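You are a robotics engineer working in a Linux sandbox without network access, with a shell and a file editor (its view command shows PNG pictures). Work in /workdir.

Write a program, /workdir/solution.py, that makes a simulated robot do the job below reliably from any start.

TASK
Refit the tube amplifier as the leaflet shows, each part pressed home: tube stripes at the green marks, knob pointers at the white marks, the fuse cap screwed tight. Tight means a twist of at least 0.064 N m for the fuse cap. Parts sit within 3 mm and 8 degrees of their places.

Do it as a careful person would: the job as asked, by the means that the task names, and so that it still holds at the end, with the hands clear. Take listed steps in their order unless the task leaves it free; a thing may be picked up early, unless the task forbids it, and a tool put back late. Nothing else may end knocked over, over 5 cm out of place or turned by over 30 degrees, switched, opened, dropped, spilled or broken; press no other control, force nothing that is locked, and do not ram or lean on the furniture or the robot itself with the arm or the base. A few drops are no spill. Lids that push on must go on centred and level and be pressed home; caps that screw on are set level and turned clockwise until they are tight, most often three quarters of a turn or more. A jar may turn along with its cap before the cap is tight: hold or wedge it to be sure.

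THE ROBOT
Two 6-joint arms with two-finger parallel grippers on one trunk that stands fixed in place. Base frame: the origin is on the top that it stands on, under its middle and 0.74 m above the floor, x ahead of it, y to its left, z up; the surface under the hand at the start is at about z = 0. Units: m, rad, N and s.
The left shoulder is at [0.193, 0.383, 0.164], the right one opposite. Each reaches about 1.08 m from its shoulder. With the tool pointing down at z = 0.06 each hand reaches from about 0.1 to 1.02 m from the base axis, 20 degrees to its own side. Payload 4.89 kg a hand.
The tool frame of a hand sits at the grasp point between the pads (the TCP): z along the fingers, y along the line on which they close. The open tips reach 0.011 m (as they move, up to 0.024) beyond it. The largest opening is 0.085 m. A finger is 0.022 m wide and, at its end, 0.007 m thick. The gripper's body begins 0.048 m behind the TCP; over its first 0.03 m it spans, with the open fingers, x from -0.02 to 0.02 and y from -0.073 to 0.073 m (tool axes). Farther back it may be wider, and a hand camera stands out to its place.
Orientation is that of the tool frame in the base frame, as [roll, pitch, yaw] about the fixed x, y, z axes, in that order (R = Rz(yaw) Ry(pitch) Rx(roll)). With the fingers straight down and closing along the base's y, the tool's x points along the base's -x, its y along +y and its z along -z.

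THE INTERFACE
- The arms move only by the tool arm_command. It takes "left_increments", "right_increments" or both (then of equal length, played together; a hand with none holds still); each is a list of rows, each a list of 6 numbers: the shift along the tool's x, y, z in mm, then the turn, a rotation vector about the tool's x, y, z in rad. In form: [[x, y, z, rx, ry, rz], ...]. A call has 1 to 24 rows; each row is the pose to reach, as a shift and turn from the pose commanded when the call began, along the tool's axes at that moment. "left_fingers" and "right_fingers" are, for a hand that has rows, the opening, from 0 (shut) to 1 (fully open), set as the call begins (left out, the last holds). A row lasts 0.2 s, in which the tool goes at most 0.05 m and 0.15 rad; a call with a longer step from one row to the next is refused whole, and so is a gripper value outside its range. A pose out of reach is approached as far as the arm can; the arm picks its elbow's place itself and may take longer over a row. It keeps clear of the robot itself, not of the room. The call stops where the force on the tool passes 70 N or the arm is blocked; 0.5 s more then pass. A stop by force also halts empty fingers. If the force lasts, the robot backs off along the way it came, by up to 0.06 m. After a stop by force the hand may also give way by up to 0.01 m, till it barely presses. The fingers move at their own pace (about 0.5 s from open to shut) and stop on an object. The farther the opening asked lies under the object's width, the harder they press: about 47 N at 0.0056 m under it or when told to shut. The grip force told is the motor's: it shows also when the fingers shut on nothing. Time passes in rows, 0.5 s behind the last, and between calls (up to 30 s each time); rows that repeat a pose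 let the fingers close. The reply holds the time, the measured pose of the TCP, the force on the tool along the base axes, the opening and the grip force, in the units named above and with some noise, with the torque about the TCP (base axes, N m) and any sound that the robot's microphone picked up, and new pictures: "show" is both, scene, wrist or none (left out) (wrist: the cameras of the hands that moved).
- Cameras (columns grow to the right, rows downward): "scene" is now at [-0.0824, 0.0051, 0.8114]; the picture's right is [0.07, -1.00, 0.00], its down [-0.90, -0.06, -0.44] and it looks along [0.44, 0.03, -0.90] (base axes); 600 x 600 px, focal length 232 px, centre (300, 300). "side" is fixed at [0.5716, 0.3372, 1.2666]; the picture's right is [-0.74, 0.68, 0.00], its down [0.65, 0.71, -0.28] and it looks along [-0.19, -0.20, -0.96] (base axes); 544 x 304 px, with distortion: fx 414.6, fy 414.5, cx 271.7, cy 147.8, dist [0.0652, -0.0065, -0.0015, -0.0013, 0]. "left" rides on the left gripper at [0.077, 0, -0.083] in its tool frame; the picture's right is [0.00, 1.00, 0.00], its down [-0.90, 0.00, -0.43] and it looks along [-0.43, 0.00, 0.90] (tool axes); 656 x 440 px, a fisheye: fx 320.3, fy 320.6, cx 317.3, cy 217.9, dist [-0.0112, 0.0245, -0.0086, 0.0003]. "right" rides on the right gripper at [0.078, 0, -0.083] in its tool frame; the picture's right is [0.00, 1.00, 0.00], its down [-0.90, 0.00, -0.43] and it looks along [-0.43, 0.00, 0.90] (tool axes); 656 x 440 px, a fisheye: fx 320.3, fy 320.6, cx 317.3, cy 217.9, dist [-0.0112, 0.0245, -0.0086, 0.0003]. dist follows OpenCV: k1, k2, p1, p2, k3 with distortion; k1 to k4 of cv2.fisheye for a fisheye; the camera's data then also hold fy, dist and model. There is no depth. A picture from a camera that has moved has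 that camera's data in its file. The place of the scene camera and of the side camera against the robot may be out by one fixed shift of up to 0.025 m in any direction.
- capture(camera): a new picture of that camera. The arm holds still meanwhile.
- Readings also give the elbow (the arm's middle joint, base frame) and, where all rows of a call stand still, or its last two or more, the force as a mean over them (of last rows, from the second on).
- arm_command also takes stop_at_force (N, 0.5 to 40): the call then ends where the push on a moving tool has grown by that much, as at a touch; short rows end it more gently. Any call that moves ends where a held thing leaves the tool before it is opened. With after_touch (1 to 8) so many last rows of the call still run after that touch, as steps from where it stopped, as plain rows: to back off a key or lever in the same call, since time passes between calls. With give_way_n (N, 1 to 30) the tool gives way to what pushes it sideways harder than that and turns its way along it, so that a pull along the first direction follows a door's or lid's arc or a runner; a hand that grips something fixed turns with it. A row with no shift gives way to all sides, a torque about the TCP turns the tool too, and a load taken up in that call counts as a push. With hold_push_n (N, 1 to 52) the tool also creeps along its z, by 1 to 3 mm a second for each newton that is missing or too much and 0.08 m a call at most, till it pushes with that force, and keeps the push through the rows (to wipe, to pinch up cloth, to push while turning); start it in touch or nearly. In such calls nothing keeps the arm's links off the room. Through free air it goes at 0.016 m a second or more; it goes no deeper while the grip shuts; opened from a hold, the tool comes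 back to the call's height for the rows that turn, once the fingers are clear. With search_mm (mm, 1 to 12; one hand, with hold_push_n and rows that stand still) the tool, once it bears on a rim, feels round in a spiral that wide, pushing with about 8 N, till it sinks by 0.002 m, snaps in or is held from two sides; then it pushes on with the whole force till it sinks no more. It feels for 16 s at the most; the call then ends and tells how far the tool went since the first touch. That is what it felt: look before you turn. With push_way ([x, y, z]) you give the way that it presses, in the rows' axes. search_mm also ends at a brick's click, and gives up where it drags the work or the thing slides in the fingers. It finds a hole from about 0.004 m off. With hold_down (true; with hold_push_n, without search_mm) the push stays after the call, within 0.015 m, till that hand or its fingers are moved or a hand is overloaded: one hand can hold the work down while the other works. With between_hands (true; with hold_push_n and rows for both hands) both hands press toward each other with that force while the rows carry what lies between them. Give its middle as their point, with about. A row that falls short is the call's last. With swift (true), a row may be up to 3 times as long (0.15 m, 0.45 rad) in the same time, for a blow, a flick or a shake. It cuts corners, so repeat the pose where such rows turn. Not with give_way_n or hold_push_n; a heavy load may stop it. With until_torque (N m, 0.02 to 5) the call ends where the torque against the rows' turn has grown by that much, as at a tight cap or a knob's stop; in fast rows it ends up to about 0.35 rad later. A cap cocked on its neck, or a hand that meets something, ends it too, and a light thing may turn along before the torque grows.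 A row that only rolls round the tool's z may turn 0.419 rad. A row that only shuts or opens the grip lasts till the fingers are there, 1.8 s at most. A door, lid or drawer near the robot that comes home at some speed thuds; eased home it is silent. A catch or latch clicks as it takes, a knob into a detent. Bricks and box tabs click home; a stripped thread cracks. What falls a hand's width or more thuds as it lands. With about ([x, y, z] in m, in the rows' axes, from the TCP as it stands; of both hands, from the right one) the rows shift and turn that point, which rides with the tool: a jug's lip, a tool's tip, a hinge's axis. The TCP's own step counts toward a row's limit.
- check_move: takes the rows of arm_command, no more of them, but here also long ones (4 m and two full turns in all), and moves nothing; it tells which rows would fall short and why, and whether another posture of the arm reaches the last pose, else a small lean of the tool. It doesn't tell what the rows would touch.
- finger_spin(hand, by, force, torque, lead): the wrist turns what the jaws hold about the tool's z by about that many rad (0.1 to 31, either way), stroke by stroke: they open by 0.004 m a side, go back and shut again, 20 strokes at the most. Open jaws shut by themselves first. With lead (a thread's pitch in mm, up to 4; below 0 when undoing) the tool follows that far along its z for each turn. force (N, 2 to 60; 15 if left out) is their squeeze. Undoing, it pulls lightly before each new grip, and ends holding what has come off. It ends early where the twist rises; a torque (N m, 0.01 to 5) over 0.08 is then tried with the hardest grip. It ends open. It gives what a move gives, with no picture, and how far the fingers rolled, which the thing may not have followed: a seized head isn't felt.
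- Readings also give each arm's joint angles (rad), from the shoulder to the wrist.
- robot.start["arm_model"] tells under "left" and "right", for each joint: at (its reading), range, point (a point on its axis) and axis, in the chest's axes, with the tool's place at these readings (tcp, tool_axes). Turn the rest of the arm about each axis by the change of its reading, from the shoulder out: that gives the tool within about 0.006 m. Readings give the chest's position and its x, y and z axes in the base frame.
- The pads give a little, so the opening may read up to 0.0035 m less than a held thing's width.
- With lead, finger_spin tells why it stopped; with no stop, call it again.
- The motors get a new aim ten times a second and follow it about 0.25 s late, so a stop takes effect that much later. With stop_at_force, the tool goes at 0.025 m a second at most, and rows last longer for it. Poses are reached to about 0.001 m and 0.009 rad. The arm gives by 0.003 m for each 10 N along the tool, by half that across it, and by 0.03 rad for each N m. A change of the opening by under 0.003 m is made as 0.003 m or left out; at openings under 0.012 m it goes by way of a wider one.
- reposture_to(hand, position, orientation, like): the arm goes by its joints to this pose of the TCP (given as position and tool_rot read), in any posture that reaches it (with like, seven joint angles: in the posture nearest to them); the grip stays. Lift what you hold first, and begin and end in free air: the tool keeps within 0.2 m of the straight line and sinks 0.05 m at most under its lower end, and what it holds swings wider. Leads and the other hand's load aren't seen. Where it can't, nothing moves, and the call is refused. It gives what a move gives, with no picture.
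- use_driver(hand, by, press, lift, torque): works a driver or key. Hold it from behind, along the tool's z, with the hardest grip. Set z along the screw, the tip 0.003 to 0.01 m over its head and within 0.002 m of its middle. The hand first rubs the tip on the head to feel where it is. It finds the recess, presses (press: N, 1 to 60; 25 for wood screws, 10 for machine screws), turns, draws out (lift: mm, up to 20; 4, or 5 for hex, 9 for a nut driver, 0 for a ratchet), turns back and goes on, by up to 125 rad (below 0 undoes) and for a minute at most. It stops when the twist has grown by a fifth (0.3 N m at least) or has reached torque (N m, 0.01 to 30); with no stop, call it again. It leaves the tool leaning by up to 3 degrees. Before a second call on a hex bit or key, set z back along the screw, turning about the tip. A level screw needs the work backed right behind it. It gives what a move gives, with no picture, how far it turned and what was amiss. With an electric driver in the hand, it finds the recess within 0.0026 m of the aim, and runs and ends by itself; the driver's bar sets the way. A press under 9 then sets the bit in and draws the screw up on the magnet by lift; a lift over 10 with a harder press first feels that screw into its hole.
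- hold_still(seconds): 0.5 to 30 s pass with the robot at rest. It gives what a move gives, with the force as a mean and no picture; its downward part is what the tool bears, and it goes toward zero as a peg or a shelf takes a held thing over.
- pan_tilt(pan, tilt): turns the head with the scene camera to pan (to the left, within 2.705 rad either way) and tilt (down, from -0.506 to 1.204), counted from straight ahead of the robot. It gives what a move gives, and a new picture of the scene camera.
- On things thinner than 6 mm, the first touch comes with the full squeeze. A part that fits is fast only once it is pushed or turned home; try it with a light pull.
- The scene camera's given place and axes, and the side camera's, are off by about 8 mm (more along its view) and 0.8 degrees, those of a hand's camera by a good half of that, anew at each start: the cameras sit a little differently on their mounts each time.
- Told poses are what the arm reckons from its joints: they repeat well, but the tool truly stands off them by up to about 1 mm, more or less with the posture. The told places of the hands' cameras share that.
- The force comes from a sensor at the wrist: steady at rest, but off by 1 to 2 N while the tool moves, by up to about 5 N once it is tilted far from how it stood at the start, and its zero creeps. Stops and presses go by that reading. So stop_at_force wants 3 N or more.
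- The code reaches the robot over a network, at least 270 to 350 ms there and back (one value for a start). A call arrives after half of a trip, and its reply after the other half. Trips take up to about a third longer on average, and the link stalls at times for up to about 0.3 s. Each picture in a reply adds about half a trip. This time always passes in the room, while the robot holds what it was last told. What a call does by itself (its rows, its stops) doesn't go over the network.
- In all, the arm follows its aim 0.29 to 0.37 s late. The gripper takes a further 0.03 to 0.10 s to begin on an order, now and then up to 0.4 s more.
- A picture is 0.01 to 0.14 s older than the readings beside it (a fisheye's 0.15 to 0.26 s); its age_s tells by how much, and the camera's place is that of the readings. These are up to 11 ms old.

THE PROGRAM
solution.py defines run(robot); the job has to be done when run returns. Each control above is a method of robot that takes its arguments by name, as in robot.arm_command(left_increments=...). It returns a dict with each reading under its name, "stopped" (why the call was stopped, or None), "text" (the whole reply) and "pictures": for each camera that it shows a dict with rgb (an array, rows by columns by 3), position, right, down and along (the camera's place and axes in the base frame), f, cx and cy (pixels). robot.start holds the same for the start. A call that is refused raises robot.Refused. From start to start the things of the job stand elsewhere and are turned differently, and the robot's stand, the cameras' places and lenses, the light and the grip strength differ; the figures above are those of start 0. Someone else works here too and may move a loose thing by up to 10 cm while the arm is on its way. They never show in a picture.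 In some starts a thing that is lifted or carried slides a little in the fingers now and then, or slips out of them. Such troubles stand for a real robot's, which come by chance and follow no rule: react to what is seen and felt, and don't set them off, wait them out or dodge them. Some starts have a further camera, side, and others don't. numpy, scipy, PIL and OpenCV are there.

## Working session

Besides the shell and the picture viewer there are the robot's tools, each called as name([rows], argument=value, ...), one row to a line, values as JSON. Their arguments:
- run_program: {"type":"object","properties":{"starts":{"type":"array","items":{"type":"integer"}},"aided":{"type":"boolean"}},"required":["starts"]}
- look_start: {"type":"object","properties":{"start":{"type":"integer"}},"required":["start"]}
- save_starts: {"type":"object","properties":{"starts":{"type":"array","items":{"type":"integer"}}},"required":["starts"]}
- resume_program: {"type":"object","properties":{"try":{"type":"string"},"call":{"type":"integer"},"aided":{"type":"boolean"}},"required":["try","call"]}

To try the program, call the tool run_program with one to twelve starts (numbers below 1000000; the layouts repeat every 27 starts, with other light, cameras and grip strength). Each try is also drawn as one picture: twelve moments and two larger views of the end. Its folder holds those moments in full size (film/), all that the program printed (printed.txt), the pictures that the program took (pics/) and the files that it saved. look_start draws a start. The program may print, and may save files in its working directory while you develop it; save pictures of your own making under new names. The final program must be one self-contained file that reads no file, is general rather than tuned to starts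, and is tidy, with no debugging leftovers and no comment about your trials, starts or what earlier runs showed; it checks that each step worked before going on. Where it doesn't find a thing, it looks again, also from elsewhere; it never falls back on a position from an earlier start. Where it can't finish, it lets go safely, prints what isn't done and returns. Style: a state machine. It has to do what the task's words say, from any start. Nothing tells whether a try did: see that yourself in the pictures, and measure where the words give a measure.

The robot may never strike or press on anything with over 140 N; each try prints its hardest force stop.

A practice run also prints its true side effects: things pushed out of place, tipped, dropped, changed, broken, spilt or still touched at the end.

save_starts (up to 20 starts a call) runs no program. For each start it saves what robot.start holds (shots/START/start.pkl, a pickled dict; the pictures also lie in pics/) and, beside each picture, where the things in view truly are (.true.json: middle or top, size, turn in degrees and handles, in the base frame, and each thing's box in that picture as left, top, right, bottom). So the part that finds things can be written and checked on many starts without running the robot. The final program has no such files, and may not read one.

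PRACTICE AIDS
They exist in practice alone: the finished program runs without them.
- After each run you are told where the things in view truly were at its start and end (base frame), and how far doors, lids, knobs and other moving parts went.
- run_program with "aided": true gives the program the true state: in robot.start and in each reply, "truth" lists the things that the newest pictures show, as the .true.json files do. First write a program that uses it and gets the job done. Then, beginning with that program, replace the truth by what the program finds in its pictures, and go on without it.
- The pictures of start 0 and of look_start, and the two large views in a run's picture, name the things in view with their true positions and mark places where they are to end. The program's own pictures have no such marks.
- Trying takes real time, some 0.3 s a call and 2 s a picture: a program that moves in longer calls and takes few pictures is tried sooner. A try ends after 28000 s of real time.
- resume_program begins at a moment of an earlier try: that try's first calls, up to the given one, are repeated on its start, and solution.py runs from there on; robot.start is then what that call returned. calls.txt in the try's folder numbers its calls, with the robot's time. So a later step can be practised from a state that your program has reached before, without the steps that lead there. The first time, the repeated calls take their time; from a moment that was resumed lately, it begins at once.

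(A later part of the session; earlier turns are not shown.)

```bash
cd /workdir; cat src/a_geometry.py | sed -n 1,400p | grep -n "def forward" -A60 | head -150; grep -n "JOINT_RANGE" src/*.py | head; cd dev; export OMP_NUM_THREADS=1 OPENBLAS_NUM_THREADS=1; python - <<'E'
import pickle,glob,numpy as np
np.set_printoptions(precision=2,suppress=True,linewidth=200)
for s in range(27):
    d=pickle.load(open(f'/workdir/shots/{s}/start.pkl','rb'))
    print(s,np.array(d['left_joint angles']),np.array(d['left_position']),np.array(d['right_joint angles']),np.array(d['right_position']))
E
```

```text
113:def forward(hand, joints):
114-    """For rows of joint angles: the TCPs, the tool axes and the links as (start, end, radius)."""
115-    q = np.atleast_2d(joints).T[:, :, None]
116-    out, side = level(q[0, :, 0]), level(q[0, :, 0] + np.pi / 2)
117-    elbow = SHOULDER + UPPER_ARM * (np.sin(q[1]) * out + np.cos(q[1]) * Z)
118-    wrist = elbow + FOREARM * (np.sin(q[1] + q[2]) * out + np.cos(q[1] + q[2]) * Z)
119-    pitch = q[1] + q[2] - q[3]
120-    link = np.cos(pitch) * out - np.sin(pitch) * Z
121-    z = np.cos(q[4]) * side - np.sin(q[4]) * (np.cos(pitch) * Z + np.sin(pitch) * out)
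122-    x = -np.cos(q[5]) * link - np.sin(q[5]) * np.cross(z, link)
123-    bend = wrist + WRIST_SIDE * side
124-    last = bend + WRIST_LINK * link
125-    lump = SHOULDER + 0.138 * side
126-    links = [(lump, elbow + 0.138 * side, 0.058), (elbow + 0.14 * side, elbow, 0.062), (elbow, wrist, 0.046),
127-             (wrist, bend, 0.046), (bend - 0.015 * link, last, 0.046), (last - 0.015 * z, last + 0.125 * z, 0.044),
128-             (SHOULDER + 0 * side, lump, 0.068), (SHOULDER + 0 * side, SHOULDER - 0.15 * Z + 0 * side, 0.07)]
129-    m = MIRROR[hand]
130-    axes = np.stack([x, np.cross(z, x), z], -1) * np.outer(m, m)
131-    return (last + WRIST_TO_TCP * z) * m, axes, [(a * m, b * m, r) for a, b, r in links]
132-
133-
134-def inverse(hand, position, axes):
135-    """The joint angles, elbow up, that give this tool pose, or None."""
136-    m = MIRROR[hand]
137-    x, _, z = (axes * np.outer(m, m)).T
138-    last = position * m - WRIST_TO_TCP * z - SHOULDER
139-    distance = np.hypot(last[0], last[1])
140-    if distance < WRIST_SIDE + 0.02:
141-        return None
142-    pan = heading(last) - np.arcsin(WRIST_SIDE / distance)
143-    out, side = level(pan), level(pan + np.pi / 2)
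144-    pitch = np.arctan2(-z @ out, -z[2])
145-    link = np.cos(pitch) * out - np.sin(pitch) * Z
146-    wrist = last - WRIST_LINK * link
147-    cosine = ((wrist @ out) ** 2 + wrist[2] ** 2 - UPPER_ARM ** 2 - FOREARM ** 2) / (2 * UPPER_ARM * FOREARM)
148-    if abs(cosine) > 1:
149-        return None
150-    elbow = np.arccos(cosine)
151-    lift = np.arctan2(wrist @ out, wrist[2]) - np.arctan2(FOREARM * np.sin(elbow), UPPER_ARM + FOREARM * cosine)
152-    joints = np.array([pan, lift, elbow, lift + elbow - pitch, np.arccos(np.clip(z @ side, -1, 1)),
153-                       np.arctan2(-x @ np.cross(z, link), -x @ link)])
154-    return joints if np.all((joints >= JOINT_RANGE[:, 0]) & (joints <= JOINT_RANGE[:, 1])) else None
src/a_geometry.py:105:JOINT_RANGE = np.array([[-2.9, 2.9], [-1.6, 1.9], [0.25, 2.72], [-1.1, 4.7], [0.35, 2.79], [-3.02, 3.02]])
src/a_geometry.py:154:    return joints if np.all((joints >= JOINT_RANGE[:, 0]) & (joints <= JOINT_RANGE[:, 1])) else None
src/i_room.py:47:    pans = np.arange(SAFE_PAN, JOINT_RANGE[0, 0], -0.02)
src/i_room.py:50:    return pans[room < HOUSING_RADIUS].max(initial=JOINT_RANGE[0, 0])
src/i_room.py:108:        via = np.clip(first + (last - first) * random.random(6) + spread * random.normal(size=6) * (1, 1, 1, 0.5, 0.5, 1), *JOINT_RANGE.T)
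0 [-1.3  -0.22  0.    1.75  1.53  1.57 -1.3 ] [0.3  0.77 0.35] [0.64 0.3  0.   1.4  1.69 1.57 0.64] [0.47 0.05 0.28]
1 [-0.7  -0.16  0.    1.84  1.68  1.57 -0.7 ] [0.47 0.59 0.3 ] [0.74 0.16 0.   1.37 1.54 1.57 0.74] [0.38 0.06 0.35]
2 [-0.45 -0.24  0.    1.84  1.6   1.57 -0.45] [0.47 0.47 0.32] [0.61 0.26 0.   1.44 1.7  1.57 0.61] [0.47 0.03 0.28]
3 [-0.51 -0.33  0.    1.96  1.62  1.57 -0.51] [0.43 0.48 0.3 ] [0.63 0.29 0.   1.44 1.73 1.57 0.63] [0.47 0.05 0.27]
4 [-0.52 -0.32  0.    2.03  1.71  1.57 -0.52] [0.44 0.48 0.27] [0.57 0.21 0.   1.38 1.59 1.57 0.57] [0.47 0.01 0.33]
5 [-0.69 -0.46  0.    2.04  1.58  1.57 -0.69] [0.38 0.51 0.3 ] [0.7  0.11 0.   1.51 1.62 1.57 0.7 ] [0.39 0.03 0.32]
6 [-0.8  -0.54  0.    2.08  1.54  1.57 -0.8 ] [0.35 0.52 0.3 ] [0.6  0.25 0.   1.43 1.68 1.57 0.6 ] [0.47 0.03 0.29]
7 [-0.58 -0.22  0.    1.92  1.7   1.57 -0.58] [0.47 0.52 0.29] [0.68 0.09 0.   1.44 1.52 1.57 0.68] [0.39 0.01 0.37]
8 [-0.42 -0.06  0.    1.68  1.62  1.57 -0.42] [0.54 0.49 0.33] [0.55 0.18 0.   1.38 1.56 1.57 0.55] [ 0.47 -0.01  0.34]
9 [-0.6  -0.04  0.    1.73  1.7   1.57 -0.6 ] [0.53 0.58 0.3 ] [0.58 0.22 0.   1.47 1.69 1.57 0.58] [0.47 0.01 0.29]
10 [-0.59 -0.29  0.    1.91  1.62  1.57 -0.59] [0.44 0.51 0.31] [0.59 0.23 0.   1.39 1.62 1.57 0.59] [0.47 0.02 0.32]
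11 [-0.62 -0.17  0.    1.67  1.5   1.57 -0.62] [0.48 0.56 0.37] [0.69 0.11 0.   1.5  1.61 1.57 0.69] [0.39 0.03 0.33]
12 [-0.54 -0.38  0.    1.86  1.48  1.57 -0.54] [0.41 0.47 0.35] [0.6  0.25 0.   1.47 1.72 1.57 0.6 ] [0.47 0.03 0.27]
13 [-0.77 -0.52  0.    2.01  1.49  1.57 -0.77] [0.36 0.52 0.32] [0.71 0.13 0.   1.4  1.52 1.57 0.71] [0.39 0.04 0.36]
14 [-1.24 -0.    0.    1.66  1.66  1.57 -1.24] [0.34 0.84 0.31] [0.01 0.25 0.   1.48 1.73 1.57 0.01] [ 0.65 -0.28  0.27]
15 [-0.56 -0.12  0.    1.84  1.73  1.57 -0.56] [0.5  0.54 0.28] [-0.52 -0.28  0.    2.    1.72  1.57 -0.52] [ 0.45 -0.49  0.27]
16 [-0.52 -0.04  0.    1.61  1.57  1.57 -0.52] [0.54 0.54 0.35] [0.39 0.24 0.   1.27 1.5  1.57 0.39] [ 0.56 -0.07  0.36]
17 [-0.4   0.05  0.    1.6   1.66  1.57 -0.4 ] [0.59 0.49 0.31] [0.51 0.14 0.   1.53 1.68 1.57 0.51] [ 0.47 -0.03  0.3 ]
18 [-0.57 -0.32  0.    1.93  1.61  1.57 -0.57] [0.43 0.5  0.31] [0.67 0.08 0.   1.44 1.51 1.57 0.67] [0.39 0.01 0.37]
19 [-0.5  -0.34  0.    1.81  1.48  1.57 -0.5 ] [0.43 0.47 0.36] [0.73 0.15 0.   1.33 1.48 1.57 0.73] [0.39 0.05 0.38]
20 [-0.4  -0.24  0.    1.79  1.55  1.57 -0.4 ] [0.47 0.45 0.34] [0.41 0.01 0.   1.49 1.51 1.57 0.41] [ 0.46 -0.1   0.37]
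21 [-1.27 -0.16  0.    1.8   1.63  1.57 -1.27] [0.31 0.78 0.32] [0.61 0.26 0.   1.44 1.7  1.57 0.61] [0.47 0.03 0.28]
22 [-0.55 -0.06  0.    1.75  1.68  1.57 -0.55] [0.53 0.55 0.3 ] [0.52 0.38 0.   1.2  1.58 1.57 0.51] [0.56 0.02 0.31]
23 [-0.5  -0.28  0.    1.78  1.5   1.57 -0.5 ] [0.45 0.48 0.36] [0.64 0.04 0.   1.49 1.53 1.57 0.64] [ 0.39 -0.01  0.36]
24 [-0.56 -0.04  0.    1.76  1.72  1.57 -0.56] [0.53 0.56 0.29] [0.75 0.18 0.   1.47 1.65 1.57 0.75] [0.38 0.07 0.31]
25 [-0.51 -0.15  0.    1.81  1.66  1.57 -0.51] [0.5  0.51 0.31] [0.69 0.11 0.   1.4  1.51 1.57 0.69] [0.39 0.03 0.37]
26 [-1.24  0.01  0.    1.66  1.67  1.57 -1.24] [0.35 0.85 0.31] [0.71 0.13 0.   1.35 1.48 1.57 0.71] [0.39 0.04 0.38]
```

View /workdir/runs/026_start107/film.png

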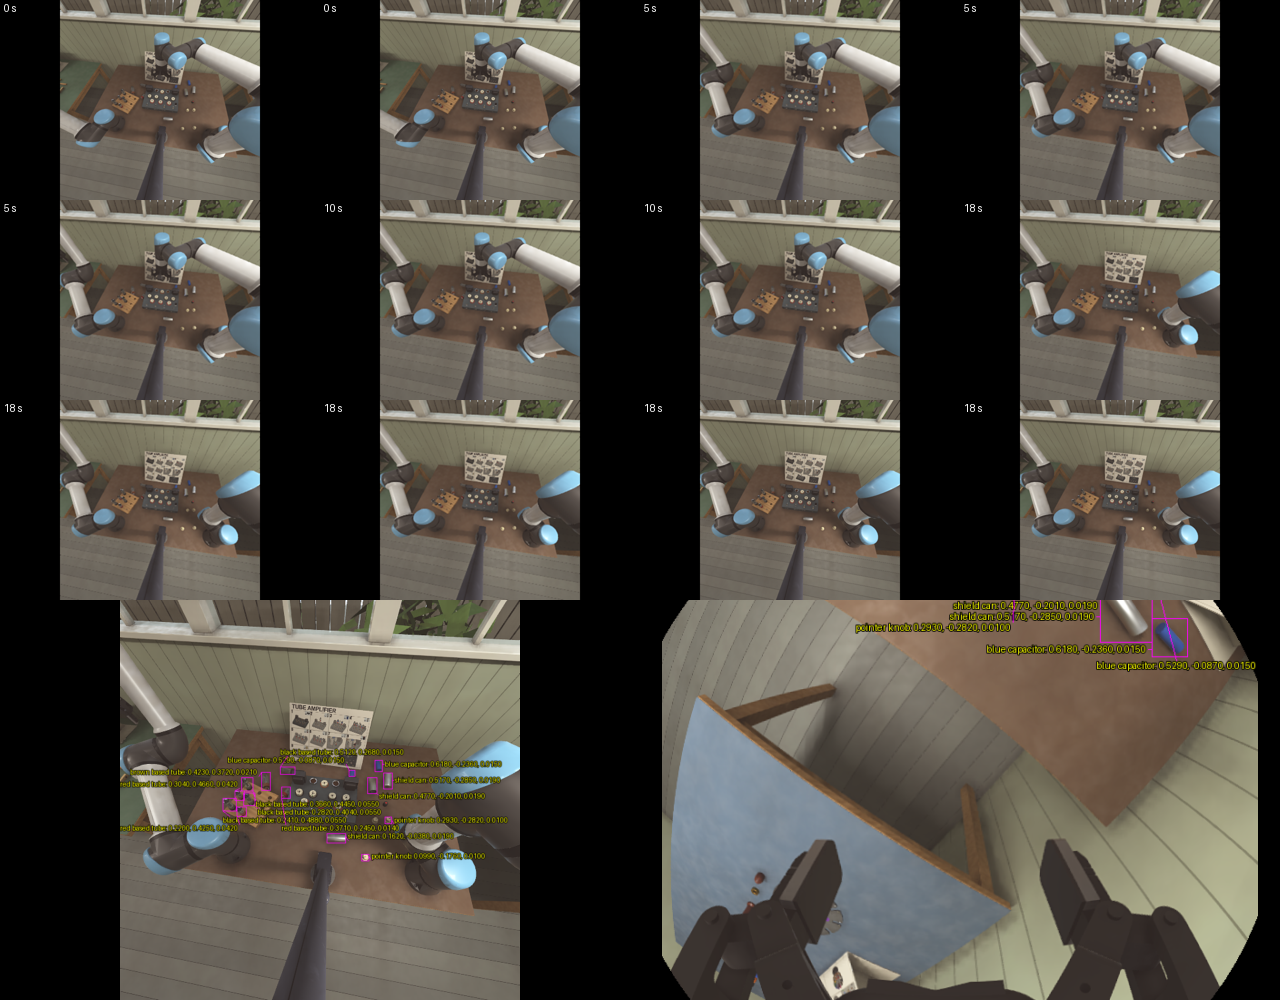

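```bash
cd /workdir; grep -n "shield can" runs/026_start95/log.txt | head -3; awk '/shield can is fitted/{c++} c>=2' runs/026_start95/log.txt | cut -c1-200 | head -90; grep -n missing runs/026_start95/log.txt
```

```text
356:#618 t1603 cpu200 CHECK shield can 10
359:#620 t1606 cpu200 CHOOSE shield can 10
360:#620 t1606 cpu200 INSPECT shield can 10 (531.5 -353.6 19.0)
!! A shield can is fitted.
#685 t1766 cpu208 CHOOSE shield can 12
#685 t1766 cpu211 INSPECT shield can 12 (195.7 -381.8 19.1)
   #689 sight l True d(0.2 -0.9 -0.0) s0.42 ax-134.4
   #694 sight r True d(0.2 0.2 -0.0) s0.34 ax-134.1 c0.36
#694 t1798 cpu213 PICK shield can 12
   #697 sight r True d(-0.0 -0.1 0.4) s0.33 ax-134.2 c0.84
#700 t1812 cpu214 ASSESS shield can 12
#700 t1812 cpu214 PASS_OVER shield can 12
#700 t1812 cpu214 SET_DOWN shield can 12
   #703 r {'stop_at_force': 5} (253.0 -502.3 29.4) F[-1.3, -0.1, 1.2] Tz-0.06 w37.6 ['touch']
#705 t1830 cpu214 CHOOSE shield can 12
#705 t1830 cpu214 INSPECT shield can 12 (253.0 -484.0 19.0)
   #708 sight r True d(-0.4 -0.8 0.2) s0.31 ax90.4 c1.09
#708 t1834 cpu215 PICK shield can 12
   #711 sight r True d(0.1 -0.1 0.2) s0.31 ax90.2 c1.64
#714 t1846 cpu215 ASSESS shield can 12
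#714 t1846 cpu215 PASS_OVER shield can 12
#714 t1846 cpu215 SET_DOWN shield can 12
   #716 r {'stop_at_force': 5} (253.0 -502.5 28.6) F[-0.4, -0.4, 0.0] Tz-0.03 w37.6 ['touch']
#718 t1855 cpu216 CHOOSE shield can 12
#718 t1855 cpu216 INSPECT shield can 12 (253.0 -484.0 19.0)
   #721 sight r True d(-0.4 0.3 0.2) s0.31 ax90.4 c1.92
#721 t1859 cpu216 PICK shield can 12
   #724 sight r True d(-0.1 -0.1 0.3) s0.31 ax90.2 c2.43
#727 t1872 cpu217 ASSESS shield can 12
#727 t1872 cpu217 PASS_OVER shield can 12
#727 t1872 cpu217 SET_DOWN shield can 12
   #729 r {'stop_at_force': 5} (252.7 -501.9 28.7) F[-1.2, 0.1, 0.4] Tz-0.07 w37.6 ['touch']
#731 t1881 cpu218 CHOOSE shield can 12
#731 t1881 cpu218 INSPECT shield can 12 (253.0 -484.0 19.0)
   #734 sight r True d(-0.8 0.2 0.2) s0.30 ax90.4 c2.73
#734 t1885 cpu218 PICK shield can 12
   #737 sight r True d(0.2 -0.0 0.3) s0.31 ax90.1 c3.24
#740 t1898 cpu219 ASSESS shield can 12
#740 t1898 cpu219 PASS_OVER shield can 12
#740 t1898 cpu219 SET_DOWN shield can 12
   #742 r {'stop_at_force': 5} (253.2 -502.8 29.5) F[-0.8, -0.3, 1.0] Tz-0.07 w37.6 ['touch']
#744 t1907 cpu220 CHOOSE shield can 12
#744 t1907 cpu220 INSPECT shield can 12 (253.0 -484.0 19.0)
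   #747 sight r True d(-0.2 -0.2 0.1) s0.30 ax90.3 c3.43
#747 t1911 cpu220 PICK shield can 12
   #750 sight r True d(0.1 -0.0 0.2) s0.31 ax90.0 c3.95
#753 t1924 cpu221 ASSESS shield can 12
#753 t1924 cpu221 PASS_OVER shield can 12
#753 t1924 cpu221 SET_DOWN shield can 12
   #755 r {'stop_at_force': 5} (253.0 -502.4 28.8) F[-0.7, -0.2, 0.8] Tz-0.05 w37.6 ['touch']
#757 t1933 cpu221 CHOOSE shield can 12
#757 t1933 cpu222 INSPECT shield can 12 (253.0 -484.0 19.0)
   #760 sight r True d(-0.5 -0.7 0.1) s0.31 ax90.2 c4.24
#760 t1937 cpu222 PICK shield can 12
   #763 sight r True d(0.1 -0.1 0.4) s0.30 ax90.1 c4.76
#766 t1949 cpu223 ASSESS shield can 12
#766 t1949 cpu223 PASS_OVER shield can 12
#766 t1949 cpu223 SET_DOWN shield can 12
   #768 r {'stop_at_force': 5} (252.9 -502.5 29.1) F[-1.1, 0.2, 1.3] Tz-0.06 w37.6 ['touch']
#770 t1958 cpu223 CHOOSE shield can 12
#770 t1958 cpu223 INSPECT shield can 12 (253.0 -484.0 19.0)
   #773 sight r True d(-0.6 0.2 0.1) s0.30 ax90.3 c5.04
#773 t1962 cpu224 PICK shield can 12
   #776 sight r True d(0.1 -0.1 0.4) s0.31 ax89.9 c5.51
#779 t1975 cpu225 ASSESS shield can 12
#779 t1975 cpu225 PASS_OVER shield can 12
#779 t1975 cpu225 SET_DOWN shield can 12
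   #781 r {'stop_at_force': 5} (252.6 -502.1 29.3) F[-1.0, 0.3, 0.9] Tz-0.07 w37.6 ['touch']
#783 t1984 cpu225 CHOOSE shield can 12
#783 t1984 cpu225 INSPECT shield can 12 (253.0 -484.0 19.0)
   #786 sight r True d(-0.7 0.2 0.1) s0.30 ax90.2 c5.73
#786 t1988 cpu226 PICK shield can 12
   #789 sight r True d(-0.0 -0.0 0.3) s0.32 ax90.2 c6.21
#792 t2001 cpu226 ASSESS shield can 12
#792 t2001 cpu226 PASS_OVER shield can 12
#792 t2001 cpu226 SET_DOWN shield can 12
   #794 r {'stop_at_force': 5} (252.8 -501.4 29.3) F[-1.3, -0.4, 0.9] Tz-0.09 w38.0 ['touch']
#796 t2010 cpu227 CHOOSE shield can 12
#796 t2010 cpu227 INSPECT shield can 12 (253.0 -484.0 19.0)
   #799 sight r True d(-0.5 0.5 0.1) s0.30 ax89.9 c6.46
#799 t2014 cpu227 PICK shield can 12
   #802 sight r True d(0.2 -0.1 0.4) s0.31 ax89.4 c6.95
#805 t2026 cpu228 ASSESS shield can 12
#805 t2026 cpu228 PASS_OVER shield can 12
#805 t2026 cpu228 SET_DOWN shield can 12
   #807 r {'stop_at_force': 5} (252.8 -503.3 29.1) F[-1.1, -0.9, 0.2] Tz-0.05 w37.6 ['touch']
#809 t2035 cpu228 CHOOSE shield can 12
#809 t2035 cpu229 INSPECT shield can 12 (253.0 -484.0 19.0)
   #812 sight r True d(-0.8 -1.0 0.1) s0.31 ax90.6 c7.24
#812 t2039 cpu229 PICK shield can 12
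   #815 sight r True d(0.1 -0.1 0.3) s0.32 ax90.4 c7.74
#818 t2052 cpu229 ASSESS shield can 12
#818 t2052 cpu229 PASS_OVER shield can 12
3:   missing [] mem476 now139
```

```bash
cd /workdir; grep -n missing runs/026_start106/log.txt; awk '/knob is fitted/{c++} c>=3' runs/026_start106/log.txt | cut -c1-200 | head -50; cat src/h_bench.py
```

```text
3:   missing [('knob', 1)] mem458 now139
31:   missing [('knob', 1)] mem463 now142
475:   missing [('knob', 1)] mem515 now164
479:   missing [] mem515 now165
489:   missing [] mem515 now161
499:   missing [('knob', 1)] mem515 now162
503:   missing [] mem515 now163
513:   missing [('knob', 1)] mem515 now164
517:   missing [] mem515 now165
!! A knob is fitted.
#857 t2243 cpu465 CHOOSE knob 18
#857 t2243 cpu465 SURVEY knob 18
   locate n35 d(0.9 0.4 0.0) a-0.08
   missing [('knob', 1)] mem515 now164
#915 t2373 cpu493 CHOOSE knob 18
#915 t2373 cpu493 SURVEY knob 18
   locate n32 d(-0.1 0.0 0.0) a-0.11
   missing [] mem515 now165
#971 t2515 cpu512 CHOOSE knob 18
#971 t2515 cpu512 INSPECT knob 18 (549.6 -237.8 13.1)
   #974 sight r True d(0.7 2.1 0.0) s0.24 ax-76.2
   #977 sight r True d(19.8 -0.8 -0.1) s0.28 ax-168.5
#977 t2549 cpu515 PICK knob 18
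#977 t2549 cpu515 NUDGE knob 18
!! There is no way to grip the knob.
#977 t2549 cpu517 SURVEY knob 18
   locate n24 d(0.1 -0.0 0.0) a-0.08
   missing [] mem515 now161
#1033 t2667 cpu539 CHOOSE knob 18
#1033 t2667 cpu539 INSPECT knob 18 (542.3 168.0 13.0)
   #1036 sight l True d(1.8 3.0 0.0) s0.33 ax174.0
   #1038 sight l True d(-6.8 -1.7 -0.1) s0.31 ax98.2
#1038 t2700 cpu542 PICK knob 18
#1038 t2700 cpu542 NUDGE knob 18
!! There is no way to grip the knob.
#1038 t2700 cpu546 SURVEY knob 18
   locate n33 d(-0.1 0.1 0.0) a-0.02
   missing [('knob', 1)] mem515 now162
#1096 t2831 cpu571 CHOOSE knob 18
#1096 t2831 cpu571 SURVEY knob 18
   locate n32 d(-0.0 -0.2 0.0) a-0.14
   missing [] mem515 now163
#1152 t2971 cpu592 CHOOSE knob 18
#1152 t2971 cpu592 INSPECT knob 18 (575.9 -236.1 12.9)
   #1155 sight r True d(-0.8 1.9 -0.0) s0.21 ax-88.8
   #1158 sight r True d(3.7 0.2 -0.0) s0.28 ax-79.1
#1158 t3004 cpu595 PICK knob 18
#1158 t3004 cpu595 NUDGE knob 18
!! There is no way to grip the knob.
#1158 t3004 cpu595 SURVEY knob 18
   locate n30 d(-0.1 -0.0 0.0) a-0.07
   missing [('knob', 1)] mem515 now164
#1216 t3124 cpu619 CHOOSE knob 18
#1216 t3124 cpu619 SURVEY knob 18
   locate n30 d(0.2 0.1 0.0) a-0.05
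   missing [] mem515 now165
#1274 t3269 cpu639 CHOOSE knob 18
!! Not fitted: knob.


# ---------------------------------------------------------------- the bench

LYING = TUBES + ("capacitor", "shield can")
LEAST_SCORE = {"brown tube": 0.35, "black tube": 0.39, "red tube": 0.37, "capacitor": 0.45, "shield can": 0.37,
               "fuse": 0.3, "fuse cap": 0.38, "knob": 0.37}
LEAST_SCORE_IN_RACK = {"brown tube": 0.29, "black tube": 0.19, "red tube": 0.28, "fuse": 0.1}
RACK_FLOOR = {"fuse": 0.004, **dict.fromkeys(TUBES, 0.006)}


class Bench:
    """Where the fixtures stand, and which parts lie loose or are fitted."""

    def __init__(self, amplifier):
        self.amplifier, self.rack, self.leaflet = amplifier, None, None
        self.top = self.bare = None
        self.loose, self.fitted, self.mistakes, self.doubted = [], [], [], []
        self.fallen = set()

    def large_solids(self):
        amplifier, leaflet = self.amplifier, self.leaflet
        lean = np.arctan2(LEAFLET_DEPTH, LEAFLET_HEIGHT)
        board = Box(leaflet(np.array([LEAFLET_DEPTH / 2 + 4, 0, LEAFLET_HEIGHT / 2]) * MM), turn(Z, leaflet.angle) @ turn(Y, lean),
                    np.array([5, LEAFLET_HALF, np.hypot(LEAFLET_DEPTH, LEAFLET_HEIGHT) / 2 + 4]) * MM)
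        back = leaflet.box((LEAFLET_DEPTH / 2, -LEAFLET_HALF, 0), (LEAFLET_DEPTH + 50, LEAFLET_HALF + 5, LEAFLET_HEIGHT / 2))
        transformers = [amplifier.box((48, side * 97, 57), (102, side * 163, 117)) for side in (-1, 1)]
        return [amplifier.box((-117, -166, 0), (108, 166, 57)), board, back] + transformers

    def rack_solid(self):
        return self.rack.box((-RACK_HALF, -RACK_HALF, 0), (RACK_HALF, RACK_HALF, RACK_Z / MM))

    def fittings(self):
        """The sockets, clamps, shafts and the fuse holder."""
        sizes = {"brown tube": (17, SOCKET_Z), "black tube": (17, SOCKET_Z), "red tube": (17, SOCKET_Z),
                 "capacitor": (18, CLAMP_Z), "fuse": (8.5, HOLDER_Z), "knob": (5, SHAFT_Z)}
        return [Cylinder(self.amplifier([x * MM, y * MM, DECK_Z]), self.amplifier([x * MM, y * MM, top]), radius * MM)
                for kind, (radius, top) in sizes.items() for x, y in SEATS[kind]]

    def fitted_parts(self):
        return [standing(kind, self.amplifier([x * MM, y * MM, 0]), HOME_Z[kind]) for kind, (x, y) in self.fitted]

    def solids(self, leave_out=None):
        parts = [solid for part in self.loose + self.fitted_parts() if part is not leave_out for solid in part.solids()]
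        return self.large_solids() + [self.rack_solid()] + self.fittings() + POST + parts

    @property
    def in_sight(self):
        return clear_of(self.large_solids() + [self.rack_solid()])

    def sight_of(self, part):
        """A test like in_sight for the points of a loose part, which the other parts may hide as well."""
        others = [solid for thing in self.loose + self.fitted_parts() if thing is not part and gap(thing.middle, part.middle) < 0.2
                  for solid in thing.solids()]
        return clear_of(self.large_solids() + [self.rack_solid()] + others)

    def in_rack(self, part):
        return part.is_upright and np.abs(self.rack.local(part.middle)[:2]).max() < RACK_HALF * MM and part.kind in RACK_FLOOR

    def free_holes(self):
        holes = [self.rack([x * RACK_PITCH, y * RACK_PITCH, 0]) for x, y in product((-1, 0, 1), repeat=2)]
        return [hole for hole in holes if all(gap(hole, part.middle) > 0.02 for part in self.loose)]

    def on_amplifier(self, part):
        return part.middle[2] > DECK_Z and self.large_solids()[0].distance(at_height(part.middle, DECK_Z / 2)) < 0

    def next_seat(self, kind):
        return SEATS[kind][sum(fitted == kind for fitted, _ in self.fitted)]

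    def seat(self, kind, z):
        """The point at this height over the next free seat of a kind."""
        return self.amplifier([*np.multiply(self.next_seat(kind), MM), z])

    def missing(self, kind):
        return len(SEATS[kind]) - sum(part.kind == kind for part in self.loose + self.fitted_parts())

    def least_score(self, part):
        """How well a part has to fit the views of a survey to be believed."""
        return (LEAST_SCORE_IN_RACK if self.in_rack(part) else LEAST_SCORE)[part.kind]

    def is_possible(self, part):
        """Whether a part is over the table and in nothing else but a hole."""
        core = np.array([part.at(share * part.shape.length) for share in (0.3, 0.5, 0.7)])
        core = core[core[:, 2] > RACK_Z + 5 * MM] if self.in_rack(part) else core
        return read_map(self.top, part.middle) and all(solid.distance(core).min() > 0.4 * part.shape.radius for solid in self.solids())

    def refutations(self, part):
        """How often a closer look has shown that there is no such part at this place."""
        return sum(wrong.kind == part.kind and gap(wrong.middle, part.middle) < 0.01 for wrong in self.mistakes)

    def accept(self, candidates, last_resort=False):
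        """Add the best of these fits, as far as parts of their kinds are missing.  One that was refuted before has to wait."""
        for part in sorted(candidates, key=lambda part: self.refutations(part) + self.least_score(part) - part.score):
            if part.score > self.least_score(part) and self.missing(part.kind) and self.is_possible(part):
                (self.doubted if self.refutations(part) and not last_resort else self.loose).append(part)

    def find_in_rack(self, views):
        """Add the tubes and the fuse that stand in the rack's holes."""
        self.accept([fit_upright(standing(kind, hole, RACK_FLOOR[kind]), views, MM, self.in_sight)
                     for hole in self.free_holes() for kind in TUBES if self.missing(kind)])
        holes = self.free_holes()
        if self.missing("fuse") and holes:
            table = TableMap(views, RACK_Z)
            wood = [table.colour("wood")[np.linalg.norm((table.points - hole)[..., :2], axis=-1) < 9 * MM].mean() for hole in holes]
            self.accept([replace(standing("fuse", holes[np.argmax(wood)], RACK_FLOOR["fuse"]), score=1.0)])

    def unclaimed(self, table):
        """The places of a map that lie over the table top and in nothing known."""
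        return self.top & np.all([solid.distance(table.points) > 4 * MM for solid in self.solids()], 0)

    def find_flat(self, views, table, spare):
        """Add parts that stand or lie flat on the table, from so many more guesses than there are parts missing."""
        allowed, fits = self.unclaimed(table), []
        for kind in filter(self.missing, SEATS):
            count = self.missing(kind) + spare
            if kind in LYING:
                guesses = table.guesses(kind, lying_axes(kind, SHAPES[kind].resting_rise), 0.0, allowed, count)
                fits += [fit_resting(guess, views, 4 * MM, self.in_sight) for guess in guesses]
            elif kind != "fuse":
                guesses = table.guesses(kind, [Z], 0.0, allowed, count) if kind == "knob" else cap_guesses(views, allowed, count)
                fits += [fit_upright(guess, views, 3 * MM, self.in_sight) for guess in guesses]
        self.accept(fits)

    def find_leaning(self, views):
        table = TableMap(views, 0.028, self.large_solids())
        allowed = self.unclaimed(table)
        self.accept([fit_resting(guess, views, 5 * MM, self.in_sight, lean=0.2)
                     for kind in filter(self.missing, LYING) for rise in (-0.7, -0.3, 0.3, 0.7)
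                     for guess in table.guesses(kind, lying_axes(kind, rise), 0.0, allowed, 2)])

    def find_fallen(self, views, support):
        """Add parts of the kinds that may have fallen, where they have come to rest on top of this box."""
        floor, fits = support.middle[2] + support.half[2], []
        for kind in filter(self.missing, sorted(self.fallen)):
            table = TableMap(views, floor + np.clip(SHAPES[kind].radius, 5 * MM, 0.015), self.large_solids() if floor < DECK_Z / 2 else ())
            allowed = self.unclaimed(table) & (support.distance(table.points * (1, 1, 0) + (floor - MM) * Z) < 0)
            axes = [*lying_axes(kind, SHAPES[kind].resting_rise)] + [-Z] * (kind in SHORT)
            fits += [(fit_upright if guess.is_on_end else fit_resting)(guess, views, 3 * MM, self.in_sight)
                     for guess in table.guesses(kind, axes, floor, allowed, 8)]
        self.accept(fits)

    def survey(self, views):
        """Find the rack, the leaflet and all loose parts anew."""
        self.rack, self.leaflet = find_rack(views)[0], find_leaflet(views, self.amplifier)[0]
        self.top, self.bare = find_table(views)
        self.loose, self.doubted = [], []
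        self.find_fallen(views, self.rack_solid())
        self.find_in_rack(views)
        table = TableMap(views, 0.015, self.large_solids())
        for spare in (2, 6):
            self.find_flat(views, table, spare)
        self.find_fallen(views, TABLE)
        if any(map(self.missing, LYING)):
            self.find_leaning(views)
        self.find_fallen(views, self.large_solids()[0])
        self.accept(self.doubted, True)
```

```bash
cd /workdir; cat src/g_find.py; python - <<'E'
import pickle
d=pickle.load(open('/workdir/shots/26/start.pkl','rb'))
for j in d['arm_model']['left']['joints'] if 'joints' in d['arm_model']['left'] else [d['arm_model']['left']]: print(j)
E
```

```text
# ---------------------------------------------------------------- finding things on the table

RACK_Z, RACK_HALF, RACK_PITCH = 0.02, 100, 0.066
LEAFLET_HALF, LEAFLET_DEPTH, LEAFLET_HEIGHT = 211, 150, 275
MAP_STEP = 2 * MM


def summits(values, least, apart, count):
    """The indices of the highest summits of a map, so many pixels apart."""
    values, found = values.astype(np.float32), []
    while len(found) < count and values.max() > least:
        found.append(np.unravel_index(values.argmax(), values.shape))
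        cv2.circle(values, (int(found[-1][1]), int(found[-1][0])), int(apart), 0.0, -1)
    return found


class TableMap:
    """What the views show on a level plane over the table, where these solids don't hide it."""

    def __init__(self, views, z, solids=()):
        self.points = table_points(z, MAP_STEP)
        self.sights = []
        for view in views:
            near = np.linalg.norm((self.points - view.place)[..., :2], axis=-1) < 1.2 * (view.place[2] - z)
            pixels = view.pixel(self.points[near])
            seen = view.read(view.without(view.open_pixels, [solid.skin() for solid in solids]), pixels) > 0.99
            near[near] = seen
            weight = (view.place[2] - z) ** 4 / ((self.points[near] - view.place) ** 2).sum(-1) ** 3
            self.sights.append((view, near, pixels[seen], weight))
        self.colours = {}

    @cached_property
    def covered(self):
        """One where no view sees the ground, zero where some view does or none looks."""
        least = np.full(self.points.shape[:2], 2, np.float32)
        for view, where, pixels, _ in self.sights:
            least[where] = np.minimum(least[where], view.read(cv2.blur(0.15 / (0.15 + view.ground), (3, 3)), pixels))
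        return np.where(least > 1.5, 0, least)

    def colour(self, name):
        if name not in self.colours:
            total, weights = np.zeros((2,) + self.points.shape[:2], np.float32)
            for view, where, pixels, weight in self.sights:
                total[where] += weight * view.read(view.likeness(name), pixels)
                weights[where] += weight
            self.colours[name] = total / (weights + 1e-6)
        return self.colours[name]

    def response(self, shape, axis, floor):
        """How well each place would suit a part with this axis: covered under it, bare around it, and of its colours."""
        z = self.points[0, 0, 2] - floor - shape.support(elevation(axis))
        patch = grid(z * Z, X, Y, *[shape.length / 2 * np.hypot(axis[0], axis[1]) + shape.radius + 10 * MM] * 2, MAP_STEP)
        height = patch @ axis
        inside = np.linalg.norm(patch - height[..., None] * axis, axis=-1) < shape.radius_at(height)
        apart = ndimage.distance_transform_edt(~inside)
        stretch = np.searchsorted(shape.heights, height) - 1
        zones = {name: inside & np.isin(stretch, [k for k, c in enumerate(shape.colours) if c == name])
                 for name in set(shape.colours) - {None, "dome", "mirror"}}
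        zones = {name: zone for name, zone in zones.items() if zone.any()}
        solid, ring = sum(zones.values()), (apart > 1) & (apart < 4.5)
        total = cv2.filter2D(self.covered, -1, solid / solid.sum() - ring / ring.sum())
        return total + sum(cv2.filter2D(self.colour(name), -1, zone / zone.sum()) for name, zone in zones.items()) / len(zones)

    def guesses(self, kind, axes, floor, allowed, count):
        """The likeliest poses of a part of this kind, the best first."""
        shape = SHAPES[kind]
        responses = np.array([self.response(shape, axis, floor) for axis in axes])
        indices = summits(responses.max(0) * allowed, 0.4, 1.6 * shape.radius / MAP_STEP, count)
        return [settled(kind, self.points[row, column], floor, axes[responses[:, row, column].argmax()]) for row, column in indices]


def cap_guesses(views, allowed, count):
    """The likeliest places of a standing fuse cap: a red dot in a black ring."""
    shape = SHAPES["fuse cap"]
    table = TableMap(views, shape.length)
    radius = np.linalg.norm(grid(np.zeros(3), X, Y, 16 * MM, 16 * MM, MAP_STEP), axis=-1) / MM
    dot, ring, around = (zone / zone.sum() for zone in (radius < 4.5, (radius > 6) & (radius < 10), radius > 10))
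    response = cv2.filter2D(table.colour("red"), -1, dot - 2 * around) + 0.5 * cv2.filter2D(table.colour("black"), -1, ring)
    return [standing("fuse cap", table.points[index], 0.0) for index in summits(response * allowed, 0.3, 10, count)]


def lying_axes(kind, rise):
    return rising(np.radians(np.arange(0, 360 if kind in TUBES or rise else 180, 12.0)), rise)


def find_table(views):
    """Masks of the map: the whole table top, and where it is bare."""
    bare = cv2.blur(np.minimum(TableMap(views, 0.0).colour("table"), 1), (5, 5)) > 0.45
    patches = ndimage.label(cv2.morphologyEx(bare.astype(np.uint8), cv2.MORPH_OPEN, np.ones((15, 15))))[0]
    sizes = np.bincount(patches.ravel())
    large = (patches > 0) & (sizes[patches] > 0.03 * sizes[1:].max())
    corners = cv2.boxPoints(cv2.minAreaRect(cv2.findNonZero(large.astype(np.uint8))))
    top = cv2.fillConvexPoly(np.zeros(bare.shape, np.uint8), corners.astype(np.int32), 1)
    return cv2.erode(top, np.ones((21, 21))) > 0, bare


def read_map(mask, point):
    column, row = np.round((point - TABLE.middle + TABLE.half)[:2] / MAP_STEP).astype(int)
    return 0 <= row < mask.shape[0] and 0 <= column < mask.shape[1] and mask[row, column]


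def find_rack(views):
    table = TableMap(views, RACK_Z)
    wood = cv2.blur(np.minimum(table.colour("wood"), 1), (int(2 * RACK_HALF * MM / MAP_STEP),) * 2, borderType=cv2.BORDER_CONSTANT)
    guess = Frame(at_height(table.points[np.unravel_index(wood.argmax(), wood.shape)], 0.0), 0.0)
    corners = [(x * RACK_HALF, y * RACK_HALF, RACK_Z / MM) for x, y in ((-1, -1), (1, -1), (1, 1), (-1, 1))]
    return fit_plate(views, "wood", corners, guess, 0.015, 0.35)


def find_leaflet(views, amplifier):
    corners = [(0, -LEAFLET_HALF, 0), (0, LEAFLET_HALF, 0), (LEAFLET_DEPTH, LEAFLET_HALF, LEAFLET_HEIGHT),
               (LEAFLET_DEPTH, -LEAFLET_HALF, LEAFLET_HEIGHT)]
    guesses = [Frame(amplifier([behind, 0, 0]), amplifier.angle) for behind in (0.14, 0.24)]
    return max((fit_plate(views, "paper", corners, guess, 0.05, 0.1) for guess in guesses), key=lambda found: found[1])
{'at': [-1.24267, 0.01274, 0.0, 1.66051, 1.67342, 1.5708, -1.24233], 'range': [[-2.96706, 2.96706], [-1.65806, 1.95477], [0.0, 0.0], [0.03491, 2.86234], [-1.15192, 4.76475], [-2.96706, 2.96706], [-3.05433, 3.05433]], 'point': [[0.06, 0.42, 0.0], [0.1906, 0.3755, 0.0], [0.1906, 0.3755, 0.0], [0.0684, 0.4229, 0.425], [0.194, 0.792, 0.3849], [0.3143, 0.7511, 0.3849], [0.3465, 0.8458, 0.2849]], 'axis': [[0.0, 0.0, -1.0], [-0.9467, 0.3223, 0.0], [0.0, 0.0, 0.0], [-0.9467, 0.3223, 0.0], [0.9467, -0.3223, 0.0], [0.3223, 0.9467, 0.0001], [-0.0001, -0.0001, 1.0]], 'slides': [False, False, False, False, False, False, False], 'tcp': [0.3465, 0.8458, 0.1428], 'tool_axes': [[-1.0, -0.0004, -0.0001], [-0.0004, 1.0, 0.0001], [0.0001, 0.0001, -1.0]]}
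```

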